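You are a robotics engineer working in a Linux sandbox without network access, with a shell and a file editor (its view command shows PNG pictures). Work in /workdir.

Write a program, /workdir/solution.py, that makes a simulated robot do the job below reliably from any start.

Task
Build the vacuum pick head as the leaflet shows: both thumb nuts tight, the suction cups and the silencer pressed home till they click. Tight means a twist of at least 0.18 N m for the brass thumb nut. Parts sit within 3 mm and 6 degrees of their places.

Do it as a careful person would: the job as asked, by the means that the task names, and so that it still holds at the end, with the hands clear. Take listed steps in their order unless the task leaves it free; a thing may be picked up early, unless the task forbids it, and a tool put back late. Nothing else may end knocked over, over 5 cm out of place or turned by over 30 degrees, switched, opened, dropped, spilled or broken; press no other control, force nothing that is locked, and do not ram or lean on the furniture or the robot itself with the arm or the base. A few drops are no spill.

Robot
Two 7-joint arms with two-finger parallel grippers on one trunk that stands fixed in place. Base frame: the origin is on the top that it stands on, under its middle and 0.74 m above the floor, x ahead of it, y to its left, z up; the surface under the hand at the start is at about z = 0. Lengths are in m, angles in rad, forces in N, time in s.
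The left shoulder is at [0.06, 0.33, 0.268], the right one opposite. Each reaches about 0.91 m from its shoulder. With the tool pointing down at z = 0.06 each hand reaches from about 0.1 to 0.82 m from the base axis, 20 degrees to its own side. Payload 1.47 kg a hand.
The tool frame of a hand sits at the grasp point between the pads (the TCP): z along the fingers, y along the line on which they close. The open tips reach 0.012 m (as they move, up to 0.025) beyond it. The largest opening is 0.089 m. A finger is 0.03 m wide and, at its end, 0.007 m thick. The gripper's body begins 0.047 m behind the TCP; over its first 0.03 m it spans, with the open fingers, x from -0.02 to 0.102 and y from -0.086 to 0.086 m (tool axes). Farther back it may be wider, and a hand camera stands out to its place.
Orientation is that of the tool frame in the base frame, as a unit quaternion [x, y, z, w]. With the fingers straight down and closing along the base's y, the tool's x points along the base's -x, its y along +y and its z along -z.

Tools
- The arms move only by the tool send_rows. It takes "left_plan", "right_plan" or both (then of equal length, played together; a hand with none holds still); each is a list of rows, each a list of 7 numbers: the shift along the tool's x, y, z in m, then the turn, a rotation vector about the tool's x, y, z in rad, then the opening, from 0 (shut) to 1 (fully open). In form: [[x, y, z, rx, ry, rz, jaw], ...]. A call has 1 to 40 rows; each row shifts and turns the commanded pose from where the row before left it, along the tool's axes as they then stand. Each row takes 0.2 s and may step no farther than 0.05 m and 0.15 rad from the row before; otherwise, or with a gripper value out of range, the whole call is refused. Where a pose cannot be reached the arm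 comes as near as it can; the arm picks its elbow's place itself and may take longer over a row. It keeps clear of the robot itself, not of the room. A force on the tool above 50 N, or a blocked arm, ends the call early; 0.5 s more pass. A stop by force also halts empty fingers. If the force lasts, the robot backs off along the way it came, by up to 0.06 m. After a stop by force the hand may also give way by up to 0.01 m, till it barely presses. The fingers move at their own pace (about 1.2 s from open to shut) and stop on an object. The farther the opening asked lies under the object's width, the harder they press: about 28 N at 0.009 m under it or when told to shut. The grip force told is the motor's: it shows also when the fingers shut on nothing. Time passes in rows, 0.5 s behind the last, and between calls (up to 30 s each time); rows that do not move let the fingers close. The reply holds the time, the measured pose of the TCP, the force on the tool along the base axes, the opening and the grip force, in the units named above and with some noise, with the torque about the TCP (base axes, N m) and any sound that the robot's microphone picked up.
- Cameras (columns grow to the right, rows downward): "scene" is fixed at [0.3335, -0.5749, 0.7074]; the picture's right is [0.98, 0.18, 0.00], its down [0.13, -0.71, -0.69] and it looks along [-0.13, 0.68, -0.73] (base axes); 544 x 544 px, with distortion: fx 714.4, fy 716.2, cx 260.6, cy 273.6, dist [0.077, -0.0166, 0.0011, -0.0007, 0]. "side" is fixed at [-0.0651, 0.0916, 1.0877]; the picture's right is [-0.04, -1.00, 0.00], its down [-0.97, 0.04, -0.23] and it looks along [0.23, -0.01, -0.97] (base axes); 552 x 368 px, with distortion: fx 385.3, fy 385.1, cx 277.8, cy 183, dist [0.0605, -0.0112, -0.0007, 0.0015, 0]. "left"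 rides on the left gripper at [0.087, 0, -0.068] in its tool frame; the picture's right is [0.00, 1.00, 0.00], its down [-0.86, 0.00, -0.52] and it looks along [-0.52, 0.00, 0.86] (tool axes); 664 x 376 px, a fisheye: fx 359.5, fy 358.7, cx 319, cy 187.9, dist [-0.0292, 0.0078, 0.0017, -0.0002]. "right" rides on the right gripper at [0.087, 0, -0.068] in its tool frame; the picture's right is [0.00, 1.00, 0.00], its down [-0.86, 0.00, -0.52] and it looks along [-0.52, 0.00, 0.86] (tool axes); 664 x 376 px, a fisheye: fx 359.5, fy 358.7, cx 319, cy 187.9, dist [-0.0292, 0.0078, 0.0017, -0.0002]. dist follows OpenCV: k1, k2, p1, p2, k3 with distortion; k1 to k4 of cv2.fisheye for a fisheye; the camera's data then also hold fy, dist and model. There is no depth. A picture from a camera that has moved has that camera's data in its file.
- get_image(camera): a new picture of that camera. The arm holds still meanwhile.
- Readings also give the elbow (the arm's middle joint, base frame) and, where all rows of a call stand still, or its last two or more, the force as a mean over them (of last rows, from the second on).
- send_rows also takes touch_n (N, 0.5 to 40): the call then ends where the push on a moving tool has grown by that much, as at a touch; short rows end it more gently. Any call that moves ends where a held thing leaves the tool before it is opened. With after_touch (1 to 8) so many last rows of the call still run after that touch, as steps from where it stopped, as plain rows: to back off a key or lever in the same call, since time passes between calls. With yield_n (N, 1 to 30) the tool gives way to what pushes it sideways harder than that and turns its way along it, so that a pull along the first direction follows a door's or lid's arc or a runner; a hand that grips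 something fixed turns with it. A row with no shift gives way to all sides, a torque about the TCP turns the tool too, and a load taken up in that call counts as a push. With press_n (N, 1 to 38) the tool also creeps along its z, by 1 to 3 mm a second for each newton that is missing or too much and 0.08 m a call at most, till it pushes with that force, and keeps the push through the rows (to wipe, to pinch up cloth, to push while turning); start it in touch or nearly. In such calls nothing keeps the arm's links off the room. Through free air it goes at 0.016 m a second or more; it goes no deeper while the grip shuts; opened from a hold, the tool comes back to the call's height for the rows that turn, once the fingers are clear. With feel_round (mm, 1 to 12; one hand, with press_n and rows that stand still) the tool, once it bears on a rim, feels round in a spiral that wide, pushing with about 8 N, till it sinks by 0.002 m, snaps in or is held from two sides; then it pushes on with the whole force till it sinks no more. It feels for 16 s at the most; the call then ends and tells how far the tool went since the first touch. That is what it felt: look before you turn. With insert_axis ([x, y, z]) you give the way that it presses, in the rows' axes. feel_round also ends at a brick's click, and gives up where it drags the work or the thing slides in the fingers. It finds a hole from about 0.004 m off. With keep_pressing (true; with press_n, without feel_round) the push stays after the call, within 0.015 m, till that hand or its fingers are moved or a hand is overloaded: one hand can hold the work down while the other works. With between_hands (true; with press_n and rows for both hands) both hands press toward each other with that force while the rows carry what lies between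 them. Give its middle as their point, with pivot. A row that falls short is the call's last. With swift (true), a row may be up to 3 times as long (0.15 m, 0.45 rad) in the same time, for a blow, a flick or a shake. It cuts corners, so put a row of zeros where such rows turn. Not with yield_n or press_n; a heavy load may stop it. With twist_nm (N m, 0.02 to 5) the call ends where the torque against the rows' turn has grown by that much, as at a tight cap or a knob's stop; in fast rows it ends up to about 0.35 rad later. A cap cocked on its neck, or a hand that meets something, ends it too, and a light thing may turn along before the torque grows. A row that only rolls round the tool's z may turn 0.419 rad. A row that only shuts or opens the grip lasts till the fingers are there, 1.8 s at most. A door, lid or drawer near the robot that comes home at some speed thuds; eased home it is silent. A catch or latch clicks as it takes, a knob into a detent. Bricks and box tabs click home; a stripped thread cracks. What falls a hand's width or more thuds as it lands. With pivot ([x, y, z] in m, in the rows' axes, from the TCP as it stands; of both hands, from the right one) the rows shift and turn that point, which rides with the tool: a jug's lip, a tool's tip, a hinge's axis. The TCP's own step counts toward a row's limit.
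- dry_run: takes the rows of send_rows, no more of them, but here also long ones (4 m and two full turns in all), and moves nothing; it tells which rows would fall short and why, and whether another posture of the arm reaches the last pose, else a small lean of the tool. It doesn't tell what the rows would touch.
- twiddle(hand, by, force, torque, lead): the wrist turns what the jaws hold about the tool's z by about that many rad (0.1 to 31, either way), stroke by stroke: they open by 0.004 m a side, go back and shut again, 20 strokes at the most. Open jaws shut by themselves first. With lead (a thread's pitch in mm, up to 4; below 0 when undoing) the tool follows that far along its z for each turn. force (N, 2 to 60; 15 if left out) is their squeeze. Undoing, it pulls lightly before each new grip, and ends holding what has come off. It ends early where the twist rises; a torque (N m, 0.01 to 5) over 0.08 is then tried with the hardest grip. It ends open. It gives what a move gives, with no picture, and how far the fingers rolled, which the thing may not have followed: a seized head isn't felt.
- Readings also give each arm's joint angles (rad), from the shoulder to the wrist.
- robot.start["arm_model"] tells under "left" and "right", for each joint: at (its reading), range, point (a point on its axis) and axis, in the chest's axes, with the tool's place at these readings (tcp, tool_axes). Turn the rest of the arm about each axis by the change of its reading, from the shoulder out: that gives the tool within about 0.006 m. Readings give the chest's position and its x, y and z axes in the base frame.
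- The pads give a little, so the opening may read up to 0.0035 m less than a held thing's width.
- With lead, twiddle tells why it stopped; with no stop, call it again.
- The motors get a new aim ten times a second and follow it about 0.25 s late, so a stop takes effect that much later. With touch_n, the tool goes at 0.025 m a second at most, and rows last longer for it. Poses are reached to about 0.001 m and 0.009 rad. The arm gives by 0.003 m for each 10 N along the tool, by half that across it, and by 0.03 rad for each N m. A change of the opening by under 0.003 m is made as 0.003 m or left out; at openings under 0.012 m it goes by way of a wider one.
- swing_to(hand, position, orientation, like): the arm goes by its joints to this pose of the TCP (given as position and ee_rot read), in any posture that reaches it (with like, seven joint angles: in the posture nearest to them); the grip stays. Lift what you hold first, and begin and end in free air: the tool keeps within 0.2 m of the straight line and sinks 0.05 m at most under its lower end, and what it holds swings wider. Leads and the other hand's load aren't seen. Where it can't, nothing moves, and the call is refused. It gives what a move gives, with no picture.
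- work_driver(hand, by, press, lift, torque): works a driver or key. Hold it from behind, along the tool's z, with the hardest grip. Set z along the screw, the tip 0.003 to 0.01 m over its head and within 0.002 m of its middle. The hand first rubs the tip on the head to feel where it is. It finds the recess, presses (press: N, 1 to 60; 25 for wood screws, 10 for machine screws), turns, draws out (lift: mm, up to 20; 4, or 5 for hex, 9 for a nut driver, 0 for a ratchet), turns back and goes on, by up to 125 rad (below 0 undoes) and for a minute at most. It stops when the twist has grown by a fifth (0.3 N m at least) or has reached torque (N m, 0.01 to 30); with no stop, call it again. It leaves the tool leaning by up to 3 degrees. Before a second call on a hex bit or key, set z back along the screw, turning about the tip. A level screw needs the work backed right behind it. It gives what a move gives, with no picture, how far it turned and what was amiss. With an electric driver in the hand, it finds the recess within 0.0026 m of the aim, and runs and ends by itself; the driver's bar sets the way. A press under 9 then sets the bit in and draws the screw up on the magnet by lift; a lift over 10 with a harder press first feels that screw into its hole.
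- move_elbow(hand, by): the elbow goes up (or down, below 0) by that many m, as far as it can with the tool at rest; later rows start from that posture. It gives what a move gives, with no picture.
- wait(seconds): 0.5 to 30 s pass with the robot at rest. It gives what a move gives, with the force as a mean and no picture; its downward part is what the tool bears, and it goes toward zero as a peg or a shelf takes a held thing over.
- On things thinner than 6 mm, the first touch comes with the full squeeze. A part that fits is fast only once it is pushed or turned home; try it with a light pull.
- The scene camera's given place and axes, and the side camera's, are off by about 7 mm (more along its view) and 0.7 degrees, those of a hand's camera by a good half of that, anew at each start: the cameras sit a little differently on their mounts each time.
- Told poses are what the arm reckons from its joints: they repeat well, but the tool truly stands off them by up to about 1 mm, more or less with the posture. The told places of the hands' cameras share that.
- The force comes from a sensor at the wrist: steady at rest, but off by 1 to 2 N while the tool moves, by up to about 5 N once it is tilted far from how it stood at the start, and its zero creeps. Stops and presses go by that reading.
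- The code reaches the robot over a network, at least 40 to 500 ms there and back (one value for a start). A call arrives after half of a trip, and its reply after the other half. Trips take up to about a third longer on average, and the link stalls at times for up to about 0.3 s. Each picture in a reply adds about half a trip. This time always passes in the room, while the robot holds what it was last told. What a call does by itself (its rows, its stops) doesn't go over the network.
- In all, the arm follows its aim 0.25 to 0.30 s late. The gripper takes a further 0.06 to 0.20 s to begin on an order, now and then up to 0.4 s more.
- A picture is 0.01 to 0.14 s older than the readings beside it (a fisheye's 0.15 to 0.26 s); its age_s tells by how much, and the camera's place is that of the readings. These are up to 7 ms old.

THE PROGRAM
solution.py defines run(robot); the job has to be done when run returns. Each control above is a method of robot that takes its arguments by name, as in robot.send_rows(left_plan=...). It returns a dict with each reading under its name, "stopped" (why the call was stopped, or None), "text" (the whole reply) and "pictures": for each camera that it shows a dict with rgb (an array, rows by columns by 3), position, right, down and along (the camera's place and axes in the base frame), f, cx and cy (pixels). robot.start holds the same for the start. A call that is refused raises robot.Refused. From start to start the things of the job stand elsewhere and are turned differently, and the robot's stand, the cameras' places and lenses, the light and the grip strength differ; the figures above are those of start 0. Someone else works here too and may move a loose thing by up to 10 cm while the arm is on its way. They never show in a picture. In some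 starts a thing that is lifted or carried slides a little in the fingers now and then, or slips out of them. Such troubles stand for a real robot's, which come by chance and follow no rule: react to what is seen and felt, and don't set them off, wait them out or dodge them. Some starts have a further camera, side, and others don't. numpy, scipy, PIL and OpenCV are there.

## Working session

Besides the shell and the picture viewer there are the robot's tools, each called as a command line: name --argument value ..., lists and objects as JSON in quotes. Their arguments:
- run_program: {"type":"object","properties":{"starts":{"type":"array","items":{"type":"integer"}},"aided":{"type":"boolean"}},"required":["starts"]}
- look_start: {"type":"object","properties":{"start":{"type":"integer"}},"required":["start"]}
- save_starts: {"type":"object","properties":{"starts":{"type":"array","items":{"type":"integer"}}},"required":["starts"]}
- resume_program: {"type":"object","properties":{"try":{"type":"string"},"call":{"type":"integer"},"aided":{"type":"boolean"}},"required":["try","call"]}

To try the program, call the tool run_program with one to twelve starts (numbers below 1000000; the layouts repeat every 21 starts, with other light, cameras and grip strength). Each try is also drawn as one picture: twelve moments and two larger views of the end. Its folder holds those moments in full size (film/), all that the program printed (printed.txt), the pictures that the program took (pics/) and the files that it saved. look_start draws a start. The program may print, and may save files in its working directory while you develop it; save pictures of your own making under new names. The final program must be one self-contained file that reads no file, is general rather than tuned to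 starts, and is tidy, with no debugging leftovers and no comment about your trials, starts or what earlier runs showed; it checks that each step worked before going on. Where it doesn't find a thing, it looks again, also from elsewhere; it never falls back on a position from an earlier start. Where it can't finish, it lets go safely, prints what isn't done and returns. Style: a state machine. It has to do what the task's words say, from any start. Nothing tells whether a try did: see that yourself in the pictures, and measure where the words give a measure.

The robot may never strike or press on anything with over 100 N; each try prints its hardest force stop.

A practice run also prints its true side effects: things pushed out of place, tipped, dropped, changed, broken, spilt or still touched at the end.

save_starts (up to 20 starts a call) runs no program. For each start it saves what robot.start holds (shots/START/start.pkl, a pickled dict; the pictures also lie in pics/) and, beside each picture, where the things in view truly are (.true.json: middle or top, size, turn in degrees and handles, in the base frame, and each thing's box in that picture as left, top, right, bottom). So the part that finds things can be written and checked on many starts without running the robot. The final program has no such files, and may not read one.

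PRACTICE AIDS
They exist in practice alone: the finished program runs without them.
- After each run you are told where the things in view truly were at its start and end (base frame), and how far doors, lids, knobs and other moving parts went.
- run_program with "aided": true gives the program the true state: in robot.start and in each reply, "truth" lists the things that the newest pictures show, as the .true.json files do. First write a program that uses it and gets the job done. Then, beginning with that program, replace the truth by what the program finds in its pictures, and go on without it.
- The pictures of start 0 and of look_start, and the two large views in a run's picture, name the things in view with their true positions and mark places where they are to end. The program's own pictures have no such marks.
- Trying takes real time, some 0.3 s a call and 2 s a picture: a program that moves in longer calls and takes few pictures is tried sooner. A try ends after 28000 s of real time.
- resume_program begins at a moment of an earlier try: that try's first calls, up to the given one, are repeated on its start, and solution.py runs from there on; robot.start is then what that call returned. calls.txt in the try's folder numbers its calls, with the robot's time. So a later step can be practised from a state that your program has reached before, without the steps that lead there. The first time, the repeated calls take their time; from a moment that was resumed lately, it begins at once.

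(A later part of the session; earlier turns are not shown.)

View /workdir/tmp/m.png

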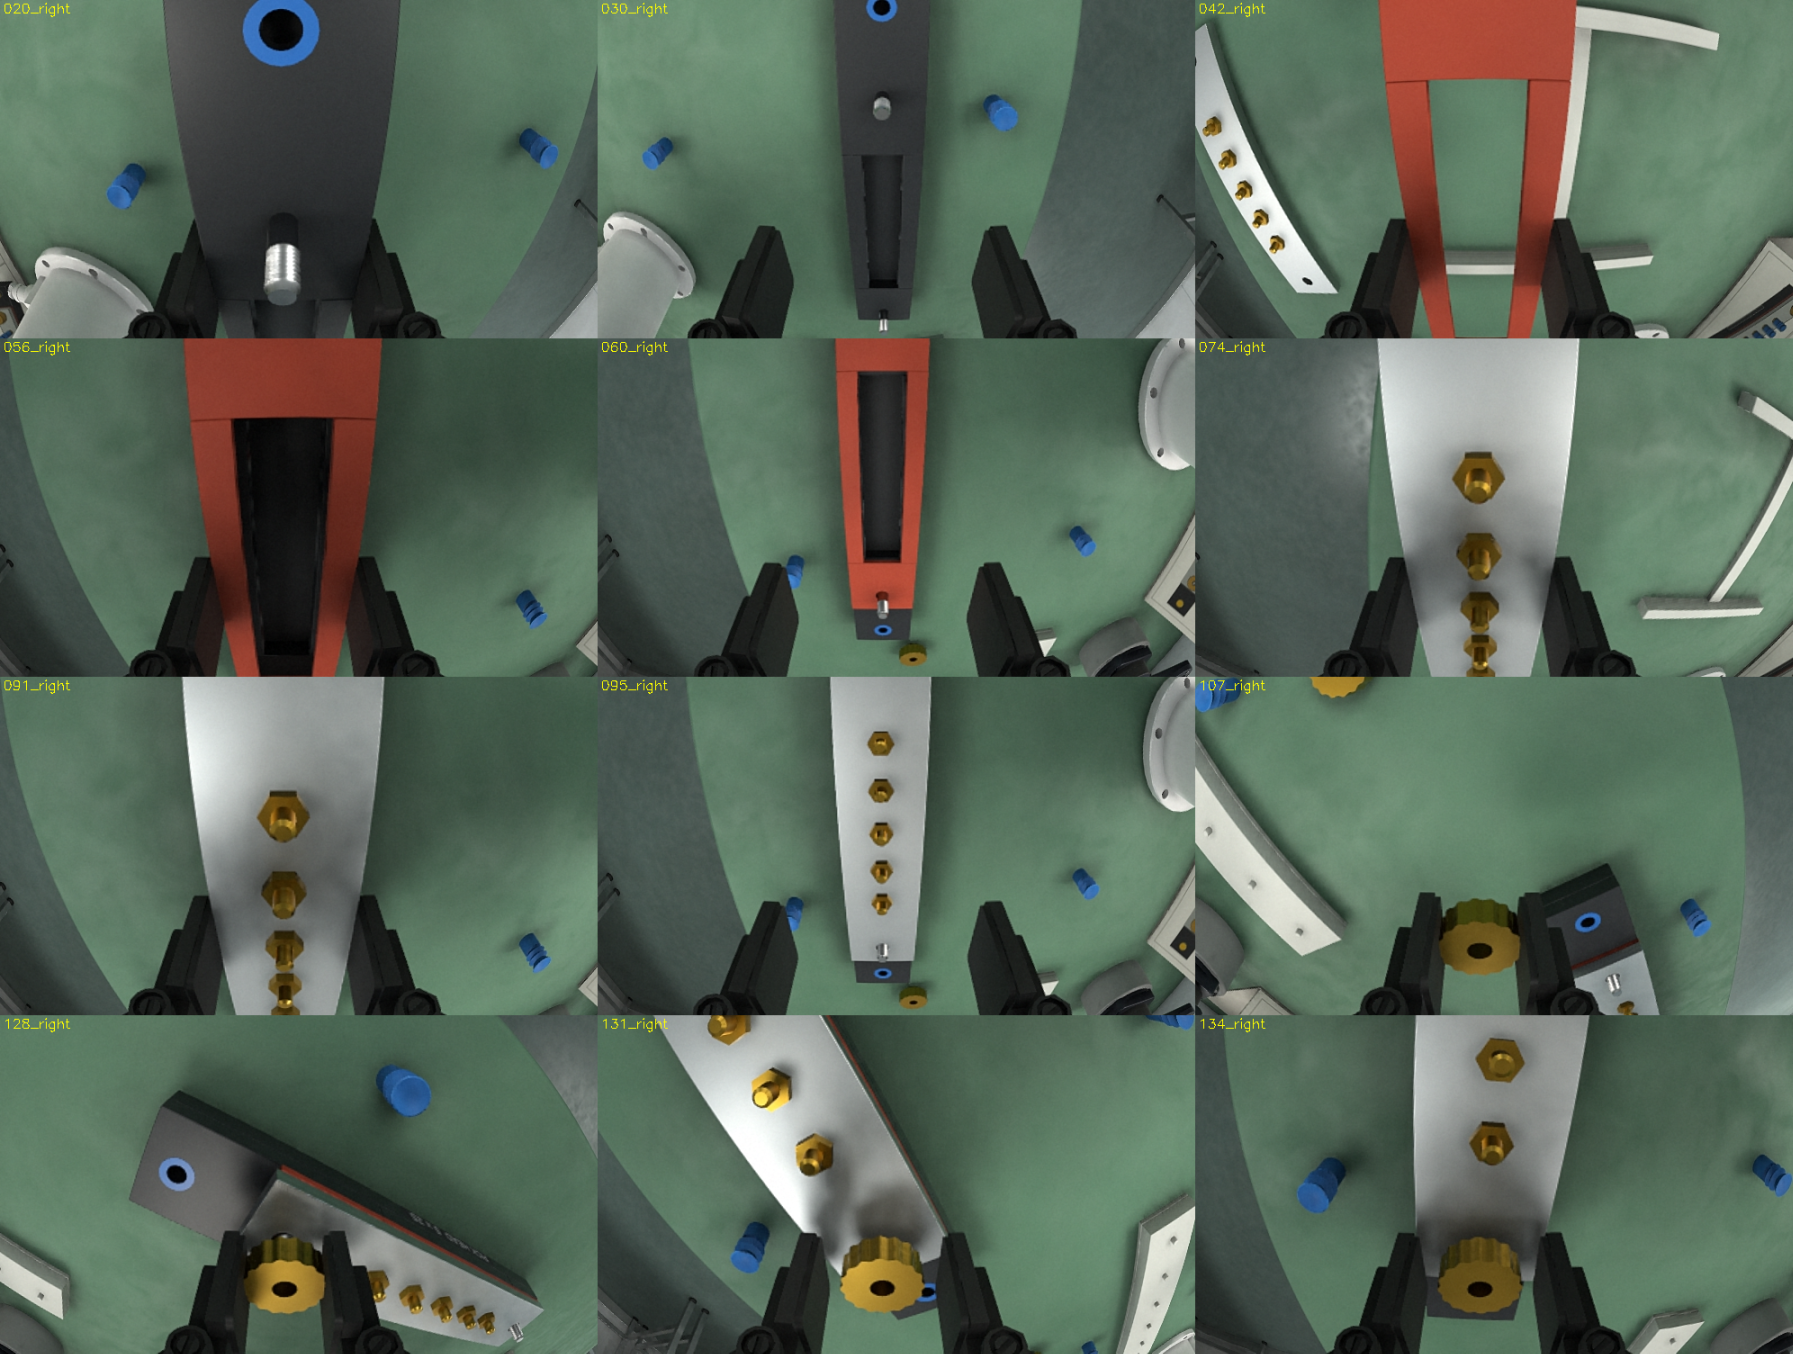

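```bash
cd /workdir; ls -la . dev tmp runs; cat dev/a_head.py
```

```text
.:
total 52
drwxr-xr-x  8 agent agent  4096 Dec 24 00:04 .
drwxr-xr-x 22 root  root   4096 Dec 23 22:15 ..
drwxr-xr-x  2 agent agent  4096 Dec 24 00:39 dev
drwxr-xr-x  2 agent agent  4096 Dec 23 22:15 pics
drwxr-xr-x  8 agent agent  4096 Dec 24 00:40 runs
drwxr-xr-x 42 agent agent  4096 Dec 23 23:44 shots
-rw-r--r--  1 agent agent 13711 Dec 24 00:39 solution.py
drwxr-xr-x  3 agent agent  4096 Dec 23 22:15 start0
drwxr-xr-x  2 agent agent  4096 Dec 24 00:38 tmp

dev:
total 36
drwxr-xr-x 2 agent agent 4096 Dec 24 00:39 .
drwxr-xr-x 8 agent agent 4096 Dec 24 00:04 ..
-rw-r--r-- 1 agent agent 7588 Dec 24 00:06 a_head.py
-rw-r--r-- 1 agent agent 1680 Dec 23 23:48 e1.py
-rw-r--r-- 1 agent agent  470 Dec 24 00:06 e2.py
-rw-r--r-- 1 agent agent 2442 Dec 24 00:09 e3.py
-rw-r--r-- 1 agent agent 2103 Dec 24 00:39 e4.py
-rw-r--r-- 1 agent agent 4020 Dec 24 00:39 xlib.py

runs:
total 32
drwxr-xr-x 8 agent agent 4096 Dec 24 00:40 .
drwxr-xr-x 8 agent agent 4096 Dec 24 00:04 ..
drwxr-xr-x 3 agent agent 4096 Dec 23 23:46 003_start16
drwxr-xr-x 4 agent agent 4096 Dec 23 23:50 004_start8
drwxr-xr-x 4 agent agent 4096 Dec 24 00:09 005_start0
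drwxr-xr-x 4 agent agent 4096 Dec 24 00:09 005_start5
drwxr-xr-x 4 agent agent 4096 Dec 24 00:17 006_start10
drwxr-xr-x 4 agent agent 4096 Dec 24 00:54 007_start10

tmp:
total 7636
drwxr-xr-x 2 agent agent    4096 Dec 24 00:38 .
drwxr-xr-x 8 agent agent    4096 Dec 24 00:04 ..
-rw-r--r-- 1 agent agent    1544 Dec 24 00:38 D0.pkl
-rw-r--r-- 1 agent agent    1544 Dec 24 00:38 D1.pkl
-rw-r--r-- 1 agent agent    1823 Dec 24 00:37 ba.py
-rw-r--r-- 1 agent agent     415 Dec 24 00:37 ba0.pkl
-rw-r--r-- 1 agent agent    4075 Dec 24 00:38 ba2.py
-rw-r--r-- 1 agent agent     686 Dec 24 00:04 caps.py
-rw-r--r-- 1 agent agent     905 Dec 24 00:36 col.py
-rw-r--r-- 1 agent agent    1008 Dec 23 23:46 l2.py
-rw-r--r-- 1 agent agent    1881 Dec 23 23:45 lay.py
-rw-r--r-- 1 agent agent 2907013 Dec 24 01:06 m.png
-rw-r--r-- 1 agent agent 3430603 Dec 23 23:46 m1.png
-rw-r--r-- 1 agent agent 1242901 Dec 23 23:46 m2.png
-rw-r--r-- 1 agent agent  152285 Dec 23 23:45 map.png
-rw-r--r-- 1 agent agent     722 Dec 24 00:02 mont.py
-rw-r--r-- 1 agent agent     984 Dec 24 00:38 o0
-rw-r--r-- 1 agent agent     986 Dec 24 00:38 o1
-rw-r--r-- 1 agent agent    1872 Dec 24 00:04 ov.py
-rw-r--r-- 1 agent agent     874 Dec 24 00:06 t1.py
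-rw-r--r-- 1 agent agent     584 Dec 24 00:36 t2.py
-rw-r--r-- 1 agent agent    1552 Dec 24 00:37 t3.py
-rw-r--r-- 1 agent agent    2475 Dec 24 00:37 vcore.py
import itertools

import cv2
import numpy as np
from scipy import ndimage
from scipy.optimize import least_squares
from scipy.spatial.transform import Rotation

HANDS = ("left", "right")
SIDE = {"left": -1.0, "right": 1.0}
OTHER = {"left": "right", "right": "left"}
UP = np.array([0.0, 0.0, 1.0])
rad = np.radians


class Trouble(Exception):
    """A step did not work; the state machine looks again and tries anew."""


# ---------------------------------------------------------------- geometry

def unit(v):
    return v / np.maximum(np.linalg.norm(v, axis=-1, keepdims=True), 1e-12)


def dot(a, b):
    return np.sum(a * b, axis=-1)


def wrap(angle):
    return (angle + np.pi) % (2 * np.pi) - np.pi


def pose(shift=(0, 0, 0), turn=(0, 0, 0)):
    """4 x 4 pose (or a stack of them) from a shift and a rotation vector."""
    shift, turn = np.broadcast_arrays(np.asarray(shift, float), np.asarray(turn, float))
    out = np.zeros(shift.shape[:-1] + (4, 4))
    turns = Rotation.from_rotvec(turn.reshape(-1, 3).copy()).as_matrix()
    out[..., :3, :3] = turns.reshape(shift.shape[:-1] + (3, 3))
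    out[..., :3, 3] = shift
    out[..., 3, 3] = 1
    return out


def about(axis, angle):
    """Pose (or a stack) that turns about the x, y or z axis: 0, 1 or 2."""
    return pose(turn=np.asarray(angle, float)[..., None] * np.eye(3)[axis])


def inverse(frame):
    return np.linalg.inv(frame)


def carry(frame, points):
    """Points given in a frame (or a stack of frames), in its parent frame."""
    points = np.asarray(points, float)
    if points.ndim == 1:
        return frame[..., :3, :3] @ points + frame[..., :3, 3]
    return points @ np.swapaxes(frame[..., :3, :3], -1, -2) + frame[..., None, :3, 3]


def shifted(frame, by):
    out = np.array(frame)
    out[..., :3, 3] += by
    return out


def turn_of(frame):
    return Rotation.from_matrix(frame[..., :3, :3]).as_rotvec()


def yaw_of(frame):
    return np.arctan2(frame[..., 1, 0], frame[..., 0, 0])


def lean_of(frame):
    """Angle between a tool's z and straight down."""
    return np.arccos(np.clip(-frame[..., 2, 2], -1, 1))


def flat(x, y, yaw=0.0, z=0.0):
    return pose((x, y, z), (0, 0, yaw))


POINTING_DOWN = about(0, np.pi)


def tool_at(point, yaw, lean=0.0):
    """Tool pose with its x toward yaw; a positive lean tips its z that way too."""
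    return shifted(about(2, yaw) @ POINTING_DOWN @ about(1, lean), point)


# -------------------------------------------------------------------- arms
# The left arm mirrors the right one. Links are given for the folded right arm.

SHOULDER = np.array([0.06, -0.33, 0.268])
JOINT_POINTS = np.array([[0, 0, 0], [0, 0, 0], [0, 0, .293], [.0525, 0, .293],
                         [.13, 0, -.0495], [.13, 0, -.0495], [.206, 0, -.1465]])
JOINT_AXES = np.array([[0, 0, 1], [0, 1, 0], [0, 0, 1], [0, 1, 0],
                       [0, 0, -1], [0, 1, 0], [0, 0, -1]], float)
JOINT_ZERO = np.array([0, 0, 0, np.pi, 0, 0, 0])
WRIST_BACK, WRIST_OUT = 0.247, 0.076
UPPER_ARM, FOREARM = np.hypot(.0525, .293), np.hypot(.0775, .3425)
UPPER_BEND, FORE_BEND = np.arctan2(.0525, .293), np.arctan2(.0775, .3425)
LINKS = [(0, (0, 0, -.25), (0, 0, -.1), .048), (1, (0, 0, -.1), (0, 0, 0), .048),
         (1, (0, 0, 0), (0, .07, 0), .048), (2, (0, .08, 0), (0, .08, .118), .046),
         (2, (0, .08, .118), (0, 0, .118), .046), (2, (0, 0, .118), (0, 0, .2), .044),
         (3, (0, 0, .2), (.0525, 0, .293), .044), (4, (.0525, -.07, .293), (.13, -.07, .213), .042),
         (4, (.13, -.07, .213), (.13, 0, .15), .042), (5, (.13, 0, .15), (.13, .05, -.0495), .042),
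         (6, (.13, 0, -.0495), (.206, 0, -.0495), .042), (6, (.206, 0, -.0495), (.206, 0, -.14), .041)]


def beads(start, end, radius, gap=0.03):
    """A capsule as a row of spheres (x, y, z, radius)."""
    count = int(np.ceil(np.linalg.norm(np.subtract(end, start)) / gap)) + 1
    return np.c_[np.linspace(start, end, count), np.full(count, radius)]


LINK_BEADS = [np.vstack([beads(a, b, r) for n, a, b, r in LINKS if n == link]) for link in range(7)]
BEAD_LINK = np.concatenate([np.full(len(b), n) for n, b in enumerate(LINK_BEADS)])


def base_of(hand):
    return SHOULDER[:2] * [1, SIDE[hand]]


def mirrored(hand, tool):
    flip = np.array([1, SIDE[hand], 1, 1])
    return tool * flip * flip[:, None]


def arm_beads(hand, joints):
    """Spheres that cover the arm's links at these joint angles (one set or a stack)."""
    joints = np.asarray(joints, float) - JOINT_ZERO
    frame = np.broadcast_to(pose(SHOULDER), joints.shape[:-1] + (4, 4))
    out = []
    for n, spheres in enumerate(LINK_BEADS):
        out.append(place_beads(frame, spheres))
        frame = (frame @ pose(JOINT_POINTS[n], joints[..., n, None] * JOINT_AXES[n])
                 @ pose(-JOINT_POINTS[n]))
    return np.concatenate(out, axis=-2) * [1, SIDE[hand], 1, 1]


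def place_beads(frame, spheres):
    centres = carry(frame, spheres[:, :3])
    return np.concatenate([centres, np.broadcast_to(spheres[:, 3:], centres.shape[:-1] + (1,))], -1)


def posture(hand, tool):
    """Elbow-up joint angles for tool poses, and how far (rad) they stay from the joints' ends."""
    tool = mirrored(hand, tool)
    along = tool[..., :3, 2]
    head = tool[..., :3, 3] - WRIST_BACK * along - SHOULDER
    forearm = unit(head * [1, 1, 0]) - 0.5 * UP
    outward = np.zeros_like(head)
    for _ in range(14):
        aim = unit(forearm - dot(forearm, along)[..., None] * along)
        outward = unit(0.4 * outward + 0.6 * aim)
        wrist = head - WRIST_OUT * outward
        heading = unit(wrist * [1, 1, 0])
        reach = np.linalg.norm(wrist, axis=-1)
        at_shoulder = np.arccos(np.clip(
            (UPPER_ARM ** 2 + reach ** 2 - FOREARM ** 2) / (2 * UPPER_ARM * reach), -1, 1))
        at_elbow = np.arccos(np.clip(
            (UPPER_ARM ** 2 + FOREARM ** 2 - reach ** 2) / (2 * UPPER_ARM * FOREARM), -1, 1))
        q2 = np.arccos(wrist[..., 2] / reach) - at_shoulder - UPPER_BEND
        q4 = np.pi - at_elbow + UPPER_BEND + FORE_BEND
        forearm = np.sin(q2 + q4)[..., None] * heading + np.cos(q2 + q4)[..., None] * UP
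    across, hinge = np.cross(UP, heading), np.cross(outward, along)
    q1 = np.arctan2(heading[..., 1], heading[..., 0])
    q5 = np.arctan2(dot(np.cross(across, hinge), forearm), dot(across, hinge))
    q6 = np.arccos(np.clip(dot(forearm, along), -1, 1))
    q7 = np.arctan2(dot(np.cross(outward, tool[..., :3, 0]), along), dot(outward, tool[..., :3, 0]))
    room = np.min([2.6 - abs(q1), q2 + 1.9, 3.14 - q4, q4 - 0.75, 2.2 - abs(q5), q6 - 0.2,
                   3.0 - q6, 2.95 - abs(q7), 0.4 - 4 * np.linalg.norm(aim - outward, axis=-1)], axis=0)
    return np.stack([q1, q2, 0 * q1, q4, q5, q6, q7], -1), room


def to_polar(hand, tool, wrist_angle):
    """A tool pose as radius, heading, height, two leans and roll, seen from the arm's base."""
    tool = mirrored(hand, tool)
    x, y, z = tool[:3, 3] - SHOULDER * [1, 1, 0]
    heading = np.arctan2(y, x)
    local = about(2, -heading) @ tool
    lean = unit(np.cross(-UP, local[:3, 2])) * lean_of(local)
    roll = -yaw_of(pose(turn=-lean) @ local)
    return np.array([np.hypot(x, y), heading, z, lean[0], lean[1], wrist_angle + wrap(roll - wrist_angle)])


def from_polar(hand, polar):
    zero = np.zeros_like(polar[..., 0])
    local = pose(np.stack([polar[..., 0], zero, polar[..., 2]], -1),
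                 np.stack([polar[..., 3], polar[..., 4], zero], -1))
    return mirrored(hand, pose(SHOULDER * [1, 1, 0]) @ about(2, polar[..., 1]) @ local
                    @ about(2, -polar[..., 5]) @ POINTING_DOWN)
```

```bash
cd /workdir; cat dev/xlib.py; cat dev/e4.py; cat tmp/vcore.py
```

```text
import pickle
class X:
    def __init__(s,robot):
        s.r=robot; s.last=robot.start; s.jaw={h:min(1,robot.start[h+'_opening']/0.0888) for h in HANDS}; s.log=[]; s.truth={}; s.note(robot.start)
    def note(s,r):
        if r.get('truth'): s.truth=r['truth']
    def find(s,name): return [t for t in s.truth if name in t['name']]
    def tool(s,h): return pose(s.last[h+'_position'],Rotation.from_quat(s.last[h+'_ee_rot']).as_rotvec())
    def rows(s,h,way,jaw=None,step=0.045,rs=0.14):
        T=s.tool(h); out=[]
        j=s.jaw[h] if jaw is None else jaw
        for Q in way:
            rv=turn_of(inverse(T)@Q); d=Q[:3,3]-T[:3,3]; R=T[:3,:3]
            n=int(max(1,np.ceil(np.linalg.norm(d)/step),np.ceil(np.linalg.norm(rv)/rs)))
            for i in range(n):
                out.append([*map(float,R.T@(d/n)),*map(float,rv/n),j]); R=R@Rotation.from_rotvec(rv/n).as_matrix()
            T=Q
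        return out
    def call(s,name,quiet=False,**k):
        try: r=getattr(s.r,name)(**k)
        except s.r.Refused as e:
            print(name,'REFUSED',e); return None
        if 'left_position' in r: s.last=r
        s.note(r)
        if not quiet or r.get('stopped') or 'out of reach' in r['text']:
            ex=[l for l in r['text'].split('\n') if not l.startswith(('left_','right_','chest','head','left joints','right joints'))]
            h=k.get('hand') or ('left' if 'left_plan' in k else 'right')
            print(name,h[0],r.get('stopped'),ex,*[r.get(h+'_'+a) for a in('position','force','wrist_torque','opening','grip_force')])
        return r
    def go(s,h,way,w=None,step=0.045,rs=0.14,quiet=False,**k):
        if w is not None: s.jaw[h]=min(1,w/0.0888)
        rows=s.rows(h,way,None,step,rs)
        for i in range(0,len(rows),40):
            r=s.call('send_rows',quiet,**{h+'_plan':rows[i:i+40]},**k)
            if r is None or r['stopped']: break
        return r
    def arc(s,h,goal,w=None,top=None,quiet=True):
        a=to_polar(h,s.tool(h),s.last[h+'_joint angles'][6])
        b=to_polar(h,goal,posture(h,goal)[0][6]) if np.ndim(goal)==2 else np.array(goal)
        P=[a,b]
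        if top: P=[a,np.r_[a[:2],max(top,a[2]),a[3:]],np.r_[b[:2],max(top,b[2]),b[3:]],b]
        way=[]
        for u,v in zip(P,P[1:]):
            T=from_polar(h,np.linspace(u,v,30)); D=inverse(T[:-1])@T[1:]
            n=int(np.ceil(max(np.linalg.norm(D[:,:3,3],axis=1).max()/.044,np.linalg.norm(turn_of(D),axis=1).max()/.135)*29))
            way+=list(from_polar(h,np.linspace(u,v,n+1)[1:]))
        return s.go(h,way,w,quiet=quiet)
    def by(s,h,d,**k): return s.go(h,[shifted(s.tool(h),d)],**k)
    def grip(s,h,w,quiet=False):
        s.jaw[h]=min(1,w/0.0888)
        return s.call('send_rows',quiet,**{h+'_plan':[[0,0,0,0,0,0,s.jaw[h]]]})
    def still(s,h,n,**k): return s.call('send_rows',**{h+'_plan':[[0,0,0,0,0,0,s.jaw[h]]]*n},**k)
    def pic(s,c,tag=''):
        r=s.call('get_image',quiet=True,camera=c)
        s.log.append(dict(cam=c,tag=tag,pic=r['pictures'][c],read={k:v for k,v in s.last.items() if k not in('pictures','truth','text')},truth=r.get('truth')))
    def save(s): pickle.dump(s.log,open('log.pkl','wb'))
PARK=[.4,-1.55,.35,0,0,0]
def tip(w): return .011+np.sqrt(.055**2-(w/2-.009)**2)-.04204
def reset(x,h):
    T=x.tool(h); q=posture(h,T)[0]
    if abs(np.array(x.last[h+'_joint angles'])-q).max()>.3:
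        x.call('swing_to',True,hand=h,position=list(map(float,T[:3,3])),orientation=list(map(float,Rotation.from_matrix(T[:3,:3]).as_quat())),like=list(map(float,q)))
def settle(x,h,T):
    for k in range(3):
        x.go(h,[T],quiet=True,step=.02); e=inverse(T)@x.tool(h)
        if np.linalg.norm(e[:3,3])<.0003 and np.linalg.norm(turn_of(e))<.003: break
    print(' settle',k,(e[:3,3]*1000).round(1),(turn_of(e)*1000).round(1))
def pick(x,h,p,yaw,w,tipz,op=.02):
    T=tool_at([*p,tipz+tip(w)],yaw); x.arc(h,shifted(T,[0,0,.08]),w+op,top=.13); reset(x,h); settle(x,h,shifted(T,[0,0,.03])); settle(x,h,T); x.grip(h,0); x.by(h,[0,0,.06],step=.02); x.pic(h,'held')
def run(robot):
    x=X(robot)
    for h in HANDS:
        T=x.tool(h); x.by(h,[0,0,max(0.001,.3-T[2,3])],quiet=True)
    x.arc('left',PARK); h='right'
    x.arc(h,[.35,0,.2,0,0,0]); reset(x,h)
    pick(x,h,(.2401,-.19),rad(90),.048,.006)
    x.call('wait',hand=h,seconds=1) if 0 else x.still(h,4)
    settle(x,h,tool_at([.32,-.19,.006+tip(.048)+.006],rad(90)))
    x.by(h,[0,0,-.012],step=.002,touch_n=3); x.grip(h,.07); x.by(h,[0,0,.1],quiet=True); x.pic(h)
    print(x.find('manifold'))
    C=np.array([.32,-.2584])
    pick(x,h,(.2256,-.5839),1.59507-np.pi,.048,.013)
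    z0=.048+tip(.048)-.001
    x.arc(h,tool_at([*C,z0+.02],rad(-90)),top=.12); reset(x,h)
    for off in (.0025,.0015,.0008,0):
        settle(x,h,tool_at([C[0]+off,C[1],z0+.004],rad(-90)))
        r=x.by(h,[0,0,-.016],step=.002,touch_n=3); print('gasket off',off,'depth',round(z0-x.tool(h)[2,3],4))
        if z0-x.tool(h)[2,3]>.008: break
    x.pic(h); x.grip(h,.066); x.by(h,[0,0,.08],quiet=True); x.pic(h); print(x.find('gasket'))
    pick(x,h,(.38998,-.56141),-1.35946,.048,.002)
    z0=.048+tip(.048)+.002
    x.arc(h,tool_at([*C,z0+.02],rad(-90)),top=.12); reset(x,h)
    for off in (.0025,.0015,.0008,0):
        settle(x,h,tool_at([C[0],C[1]+off,z0+.004],rad(-90)))
        r=x.by(h,[0,0,-.03],step=.002,touch_n=4); print('plate off',off,'depth',round(z0-x.tool(h)[2,3],4))
        if z0-x.tool(h)[2,3]>.008: break
    x.pic(h); x.grip(h,.066); x.by(h,[0,0,.08],quiet=True); x.pic(h); print(x.find('cup plate'),x.find('manifold'))
    pick(x,h,(.28875,-.04686),rad(60),.028,.003)
    z0=.048+tip(.028)+.003; S=C+[0,.097]
    x.arc(h,tool_at([*S,z0+.02],rad(30)),top=.12); reset(x,h)
    for off in (.003,.002,.001,0):
        settle(x,h,tool_at([S[0]+off,S[1],z0+.004],rad(30)))
        r=x.by(h,[0,0,-.012],step=.001,touch_n=3); print('nut off',off,'depth',round(z0-x.tool(h)[2,3],4))
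    x.pic(h)
    for k in range(4):
        x.call('twiddle',hand=h,by=12.,force=15,lead=1.25); x.pic(h); print(x.find('nut'),[(t['centre'],t['yaw']) for t in x.find('manifold')])
    x.by(h,[0,0,.08],quiet=True); x.pic(h)
    x.save()
MOUNT=np.eye(4);MOUNT[:3]=[[0,-.8559,-.51716,.08657],[1,0,0,0],[0,-.51716,.8559,-.0683]]
class V:
    def __init__(s,l,mounts,told=False):
        s.hand=h=l['cam'];d=l['read'];p=s.p=l['pic'];s.mounts=mounts;s.tag=l['tag'];s.w=d[h+'_opening']
        s.tool=pose(d[h+'_position'],Rotation.from_quat(d[h+'_ee_rot']).as_rotvec())
        if told:
            C=np.eye(4);C[:3,:3]=Rotation.from_matrix(np.array([p['right'],p['down'],p['along']]).T).as_matrix();C[:3,3]=p['position'];s.tool=C@inverse(MOUNT)
        a=cv2.GaussianBlur(p['rgb'].astype(np.float32),(0,0),.6);R,G,B=a.transpose(2,0,1);S=R+G+B+30
        s.ch=dict(light=np.sqrt((R+10)/255),dark=1-(R+G+B)/400,blue=np.clip(((B-G)/S+.03)/.17,0,1),yellow=np.clip(((np.minimum(R,G)-B)/S+.02)/.16,0,1),red=np.clip(((R-G)/S+.05)/.35,0,1))
    @property
    def frame(s): return s.tool@s.mounts[s.hand]
    def project(s,P,frame=None):
        c=carry(inverse(s.frame if frame is None else frame),P);r=np.hypot(c[...,0],c[...,1])+1e-12;t=np.arctan2(r,c[...,2]);k=s.p['dist'];t2=t*t
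        d=t*(1+t2*(k[0]+t2*(k[1]+t2*(k[2]+t2*k[3]))))/r
        return np.stack([s.p['f']*c[...,0]*d+s.p['cx'],s.p['fy']*c[...,1]*d+s.p['cy']],-1)
    def sample(s,ch,uv): return ndimage.map_coordinates(s.ch[ch],[uv[...,1],uv[...,0]],order=1,mode='nearest')
def ring(x,y,z,r,n=24,hole=False):
    a=np.arange(n)*2*np.pi/n;o=np.c_[np.cos(a),np.sin(a),0*a]
    return np.c_[o*r+[x,y,z],np.cross(UP,o),-o if hole else o]
def rect(x,y,z,a,b,hole=False,n=(20,6)):
    o=[]
    for s in(1,-1):
        t=np.linspace(-.95,.95,n[0]);o.append(np.c_[x+t*a,0*t+y+s*b,0*t+z,np.tile([1,0,0,0,-s if hole else s,0],(len(t),1))])
        t=np.linspace(-.8,.8,n[1]);o.append(np.c_[0*t+x+s*a,y+t*b,0*t+z,np.tile([0,1,0,-s if hole else s,0,0],(len(t),1))])
    return np.vstack(o)
def match(v,P,Tn,O,ch,reach):
    uv=v.project(P);t=unit(v.project(P+1e-4*Tn)-uv);n=np.c_[t[:,1],-t[:,0]];n*=np.sign(dot(n,v.project(P+1e-4*O)-uv))[:,None]
    s=np.arange(-reach-1,reach+1.01,.25)
    pr=v.sample(ch,uv[:,None]+s[:,None]*n[:,None]);g=pr[:,:-8]-pr[:,8:];s=s[4:-4]
    k=np.argmax(g*np.exp(-.5*(s/reach)**2),1)
    for _ in range(4):
        k=np.clip(k,1,len(s)-2);i=np.arange(len(k));k=k+np.argmax(np.c_[g[i,k-1],g[i,k],g[i,k+1]],1)-1
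    k=np.clip(k,1,len(s)-2);a,b,c=g[i,k-1],g[i,k],g[i,k+1]
    off=s[k]+.25*np.clip(.5*(a-c)/np.minimum(a-2*b+c,-1e-6),-1,1)
    ok=(b>.08)&(k>1)&(k<len(s)-2)&(uv>4).all(1)&(uv<[660,372]).all(1)
    return uv+off[:,None]*n,n,ok
```

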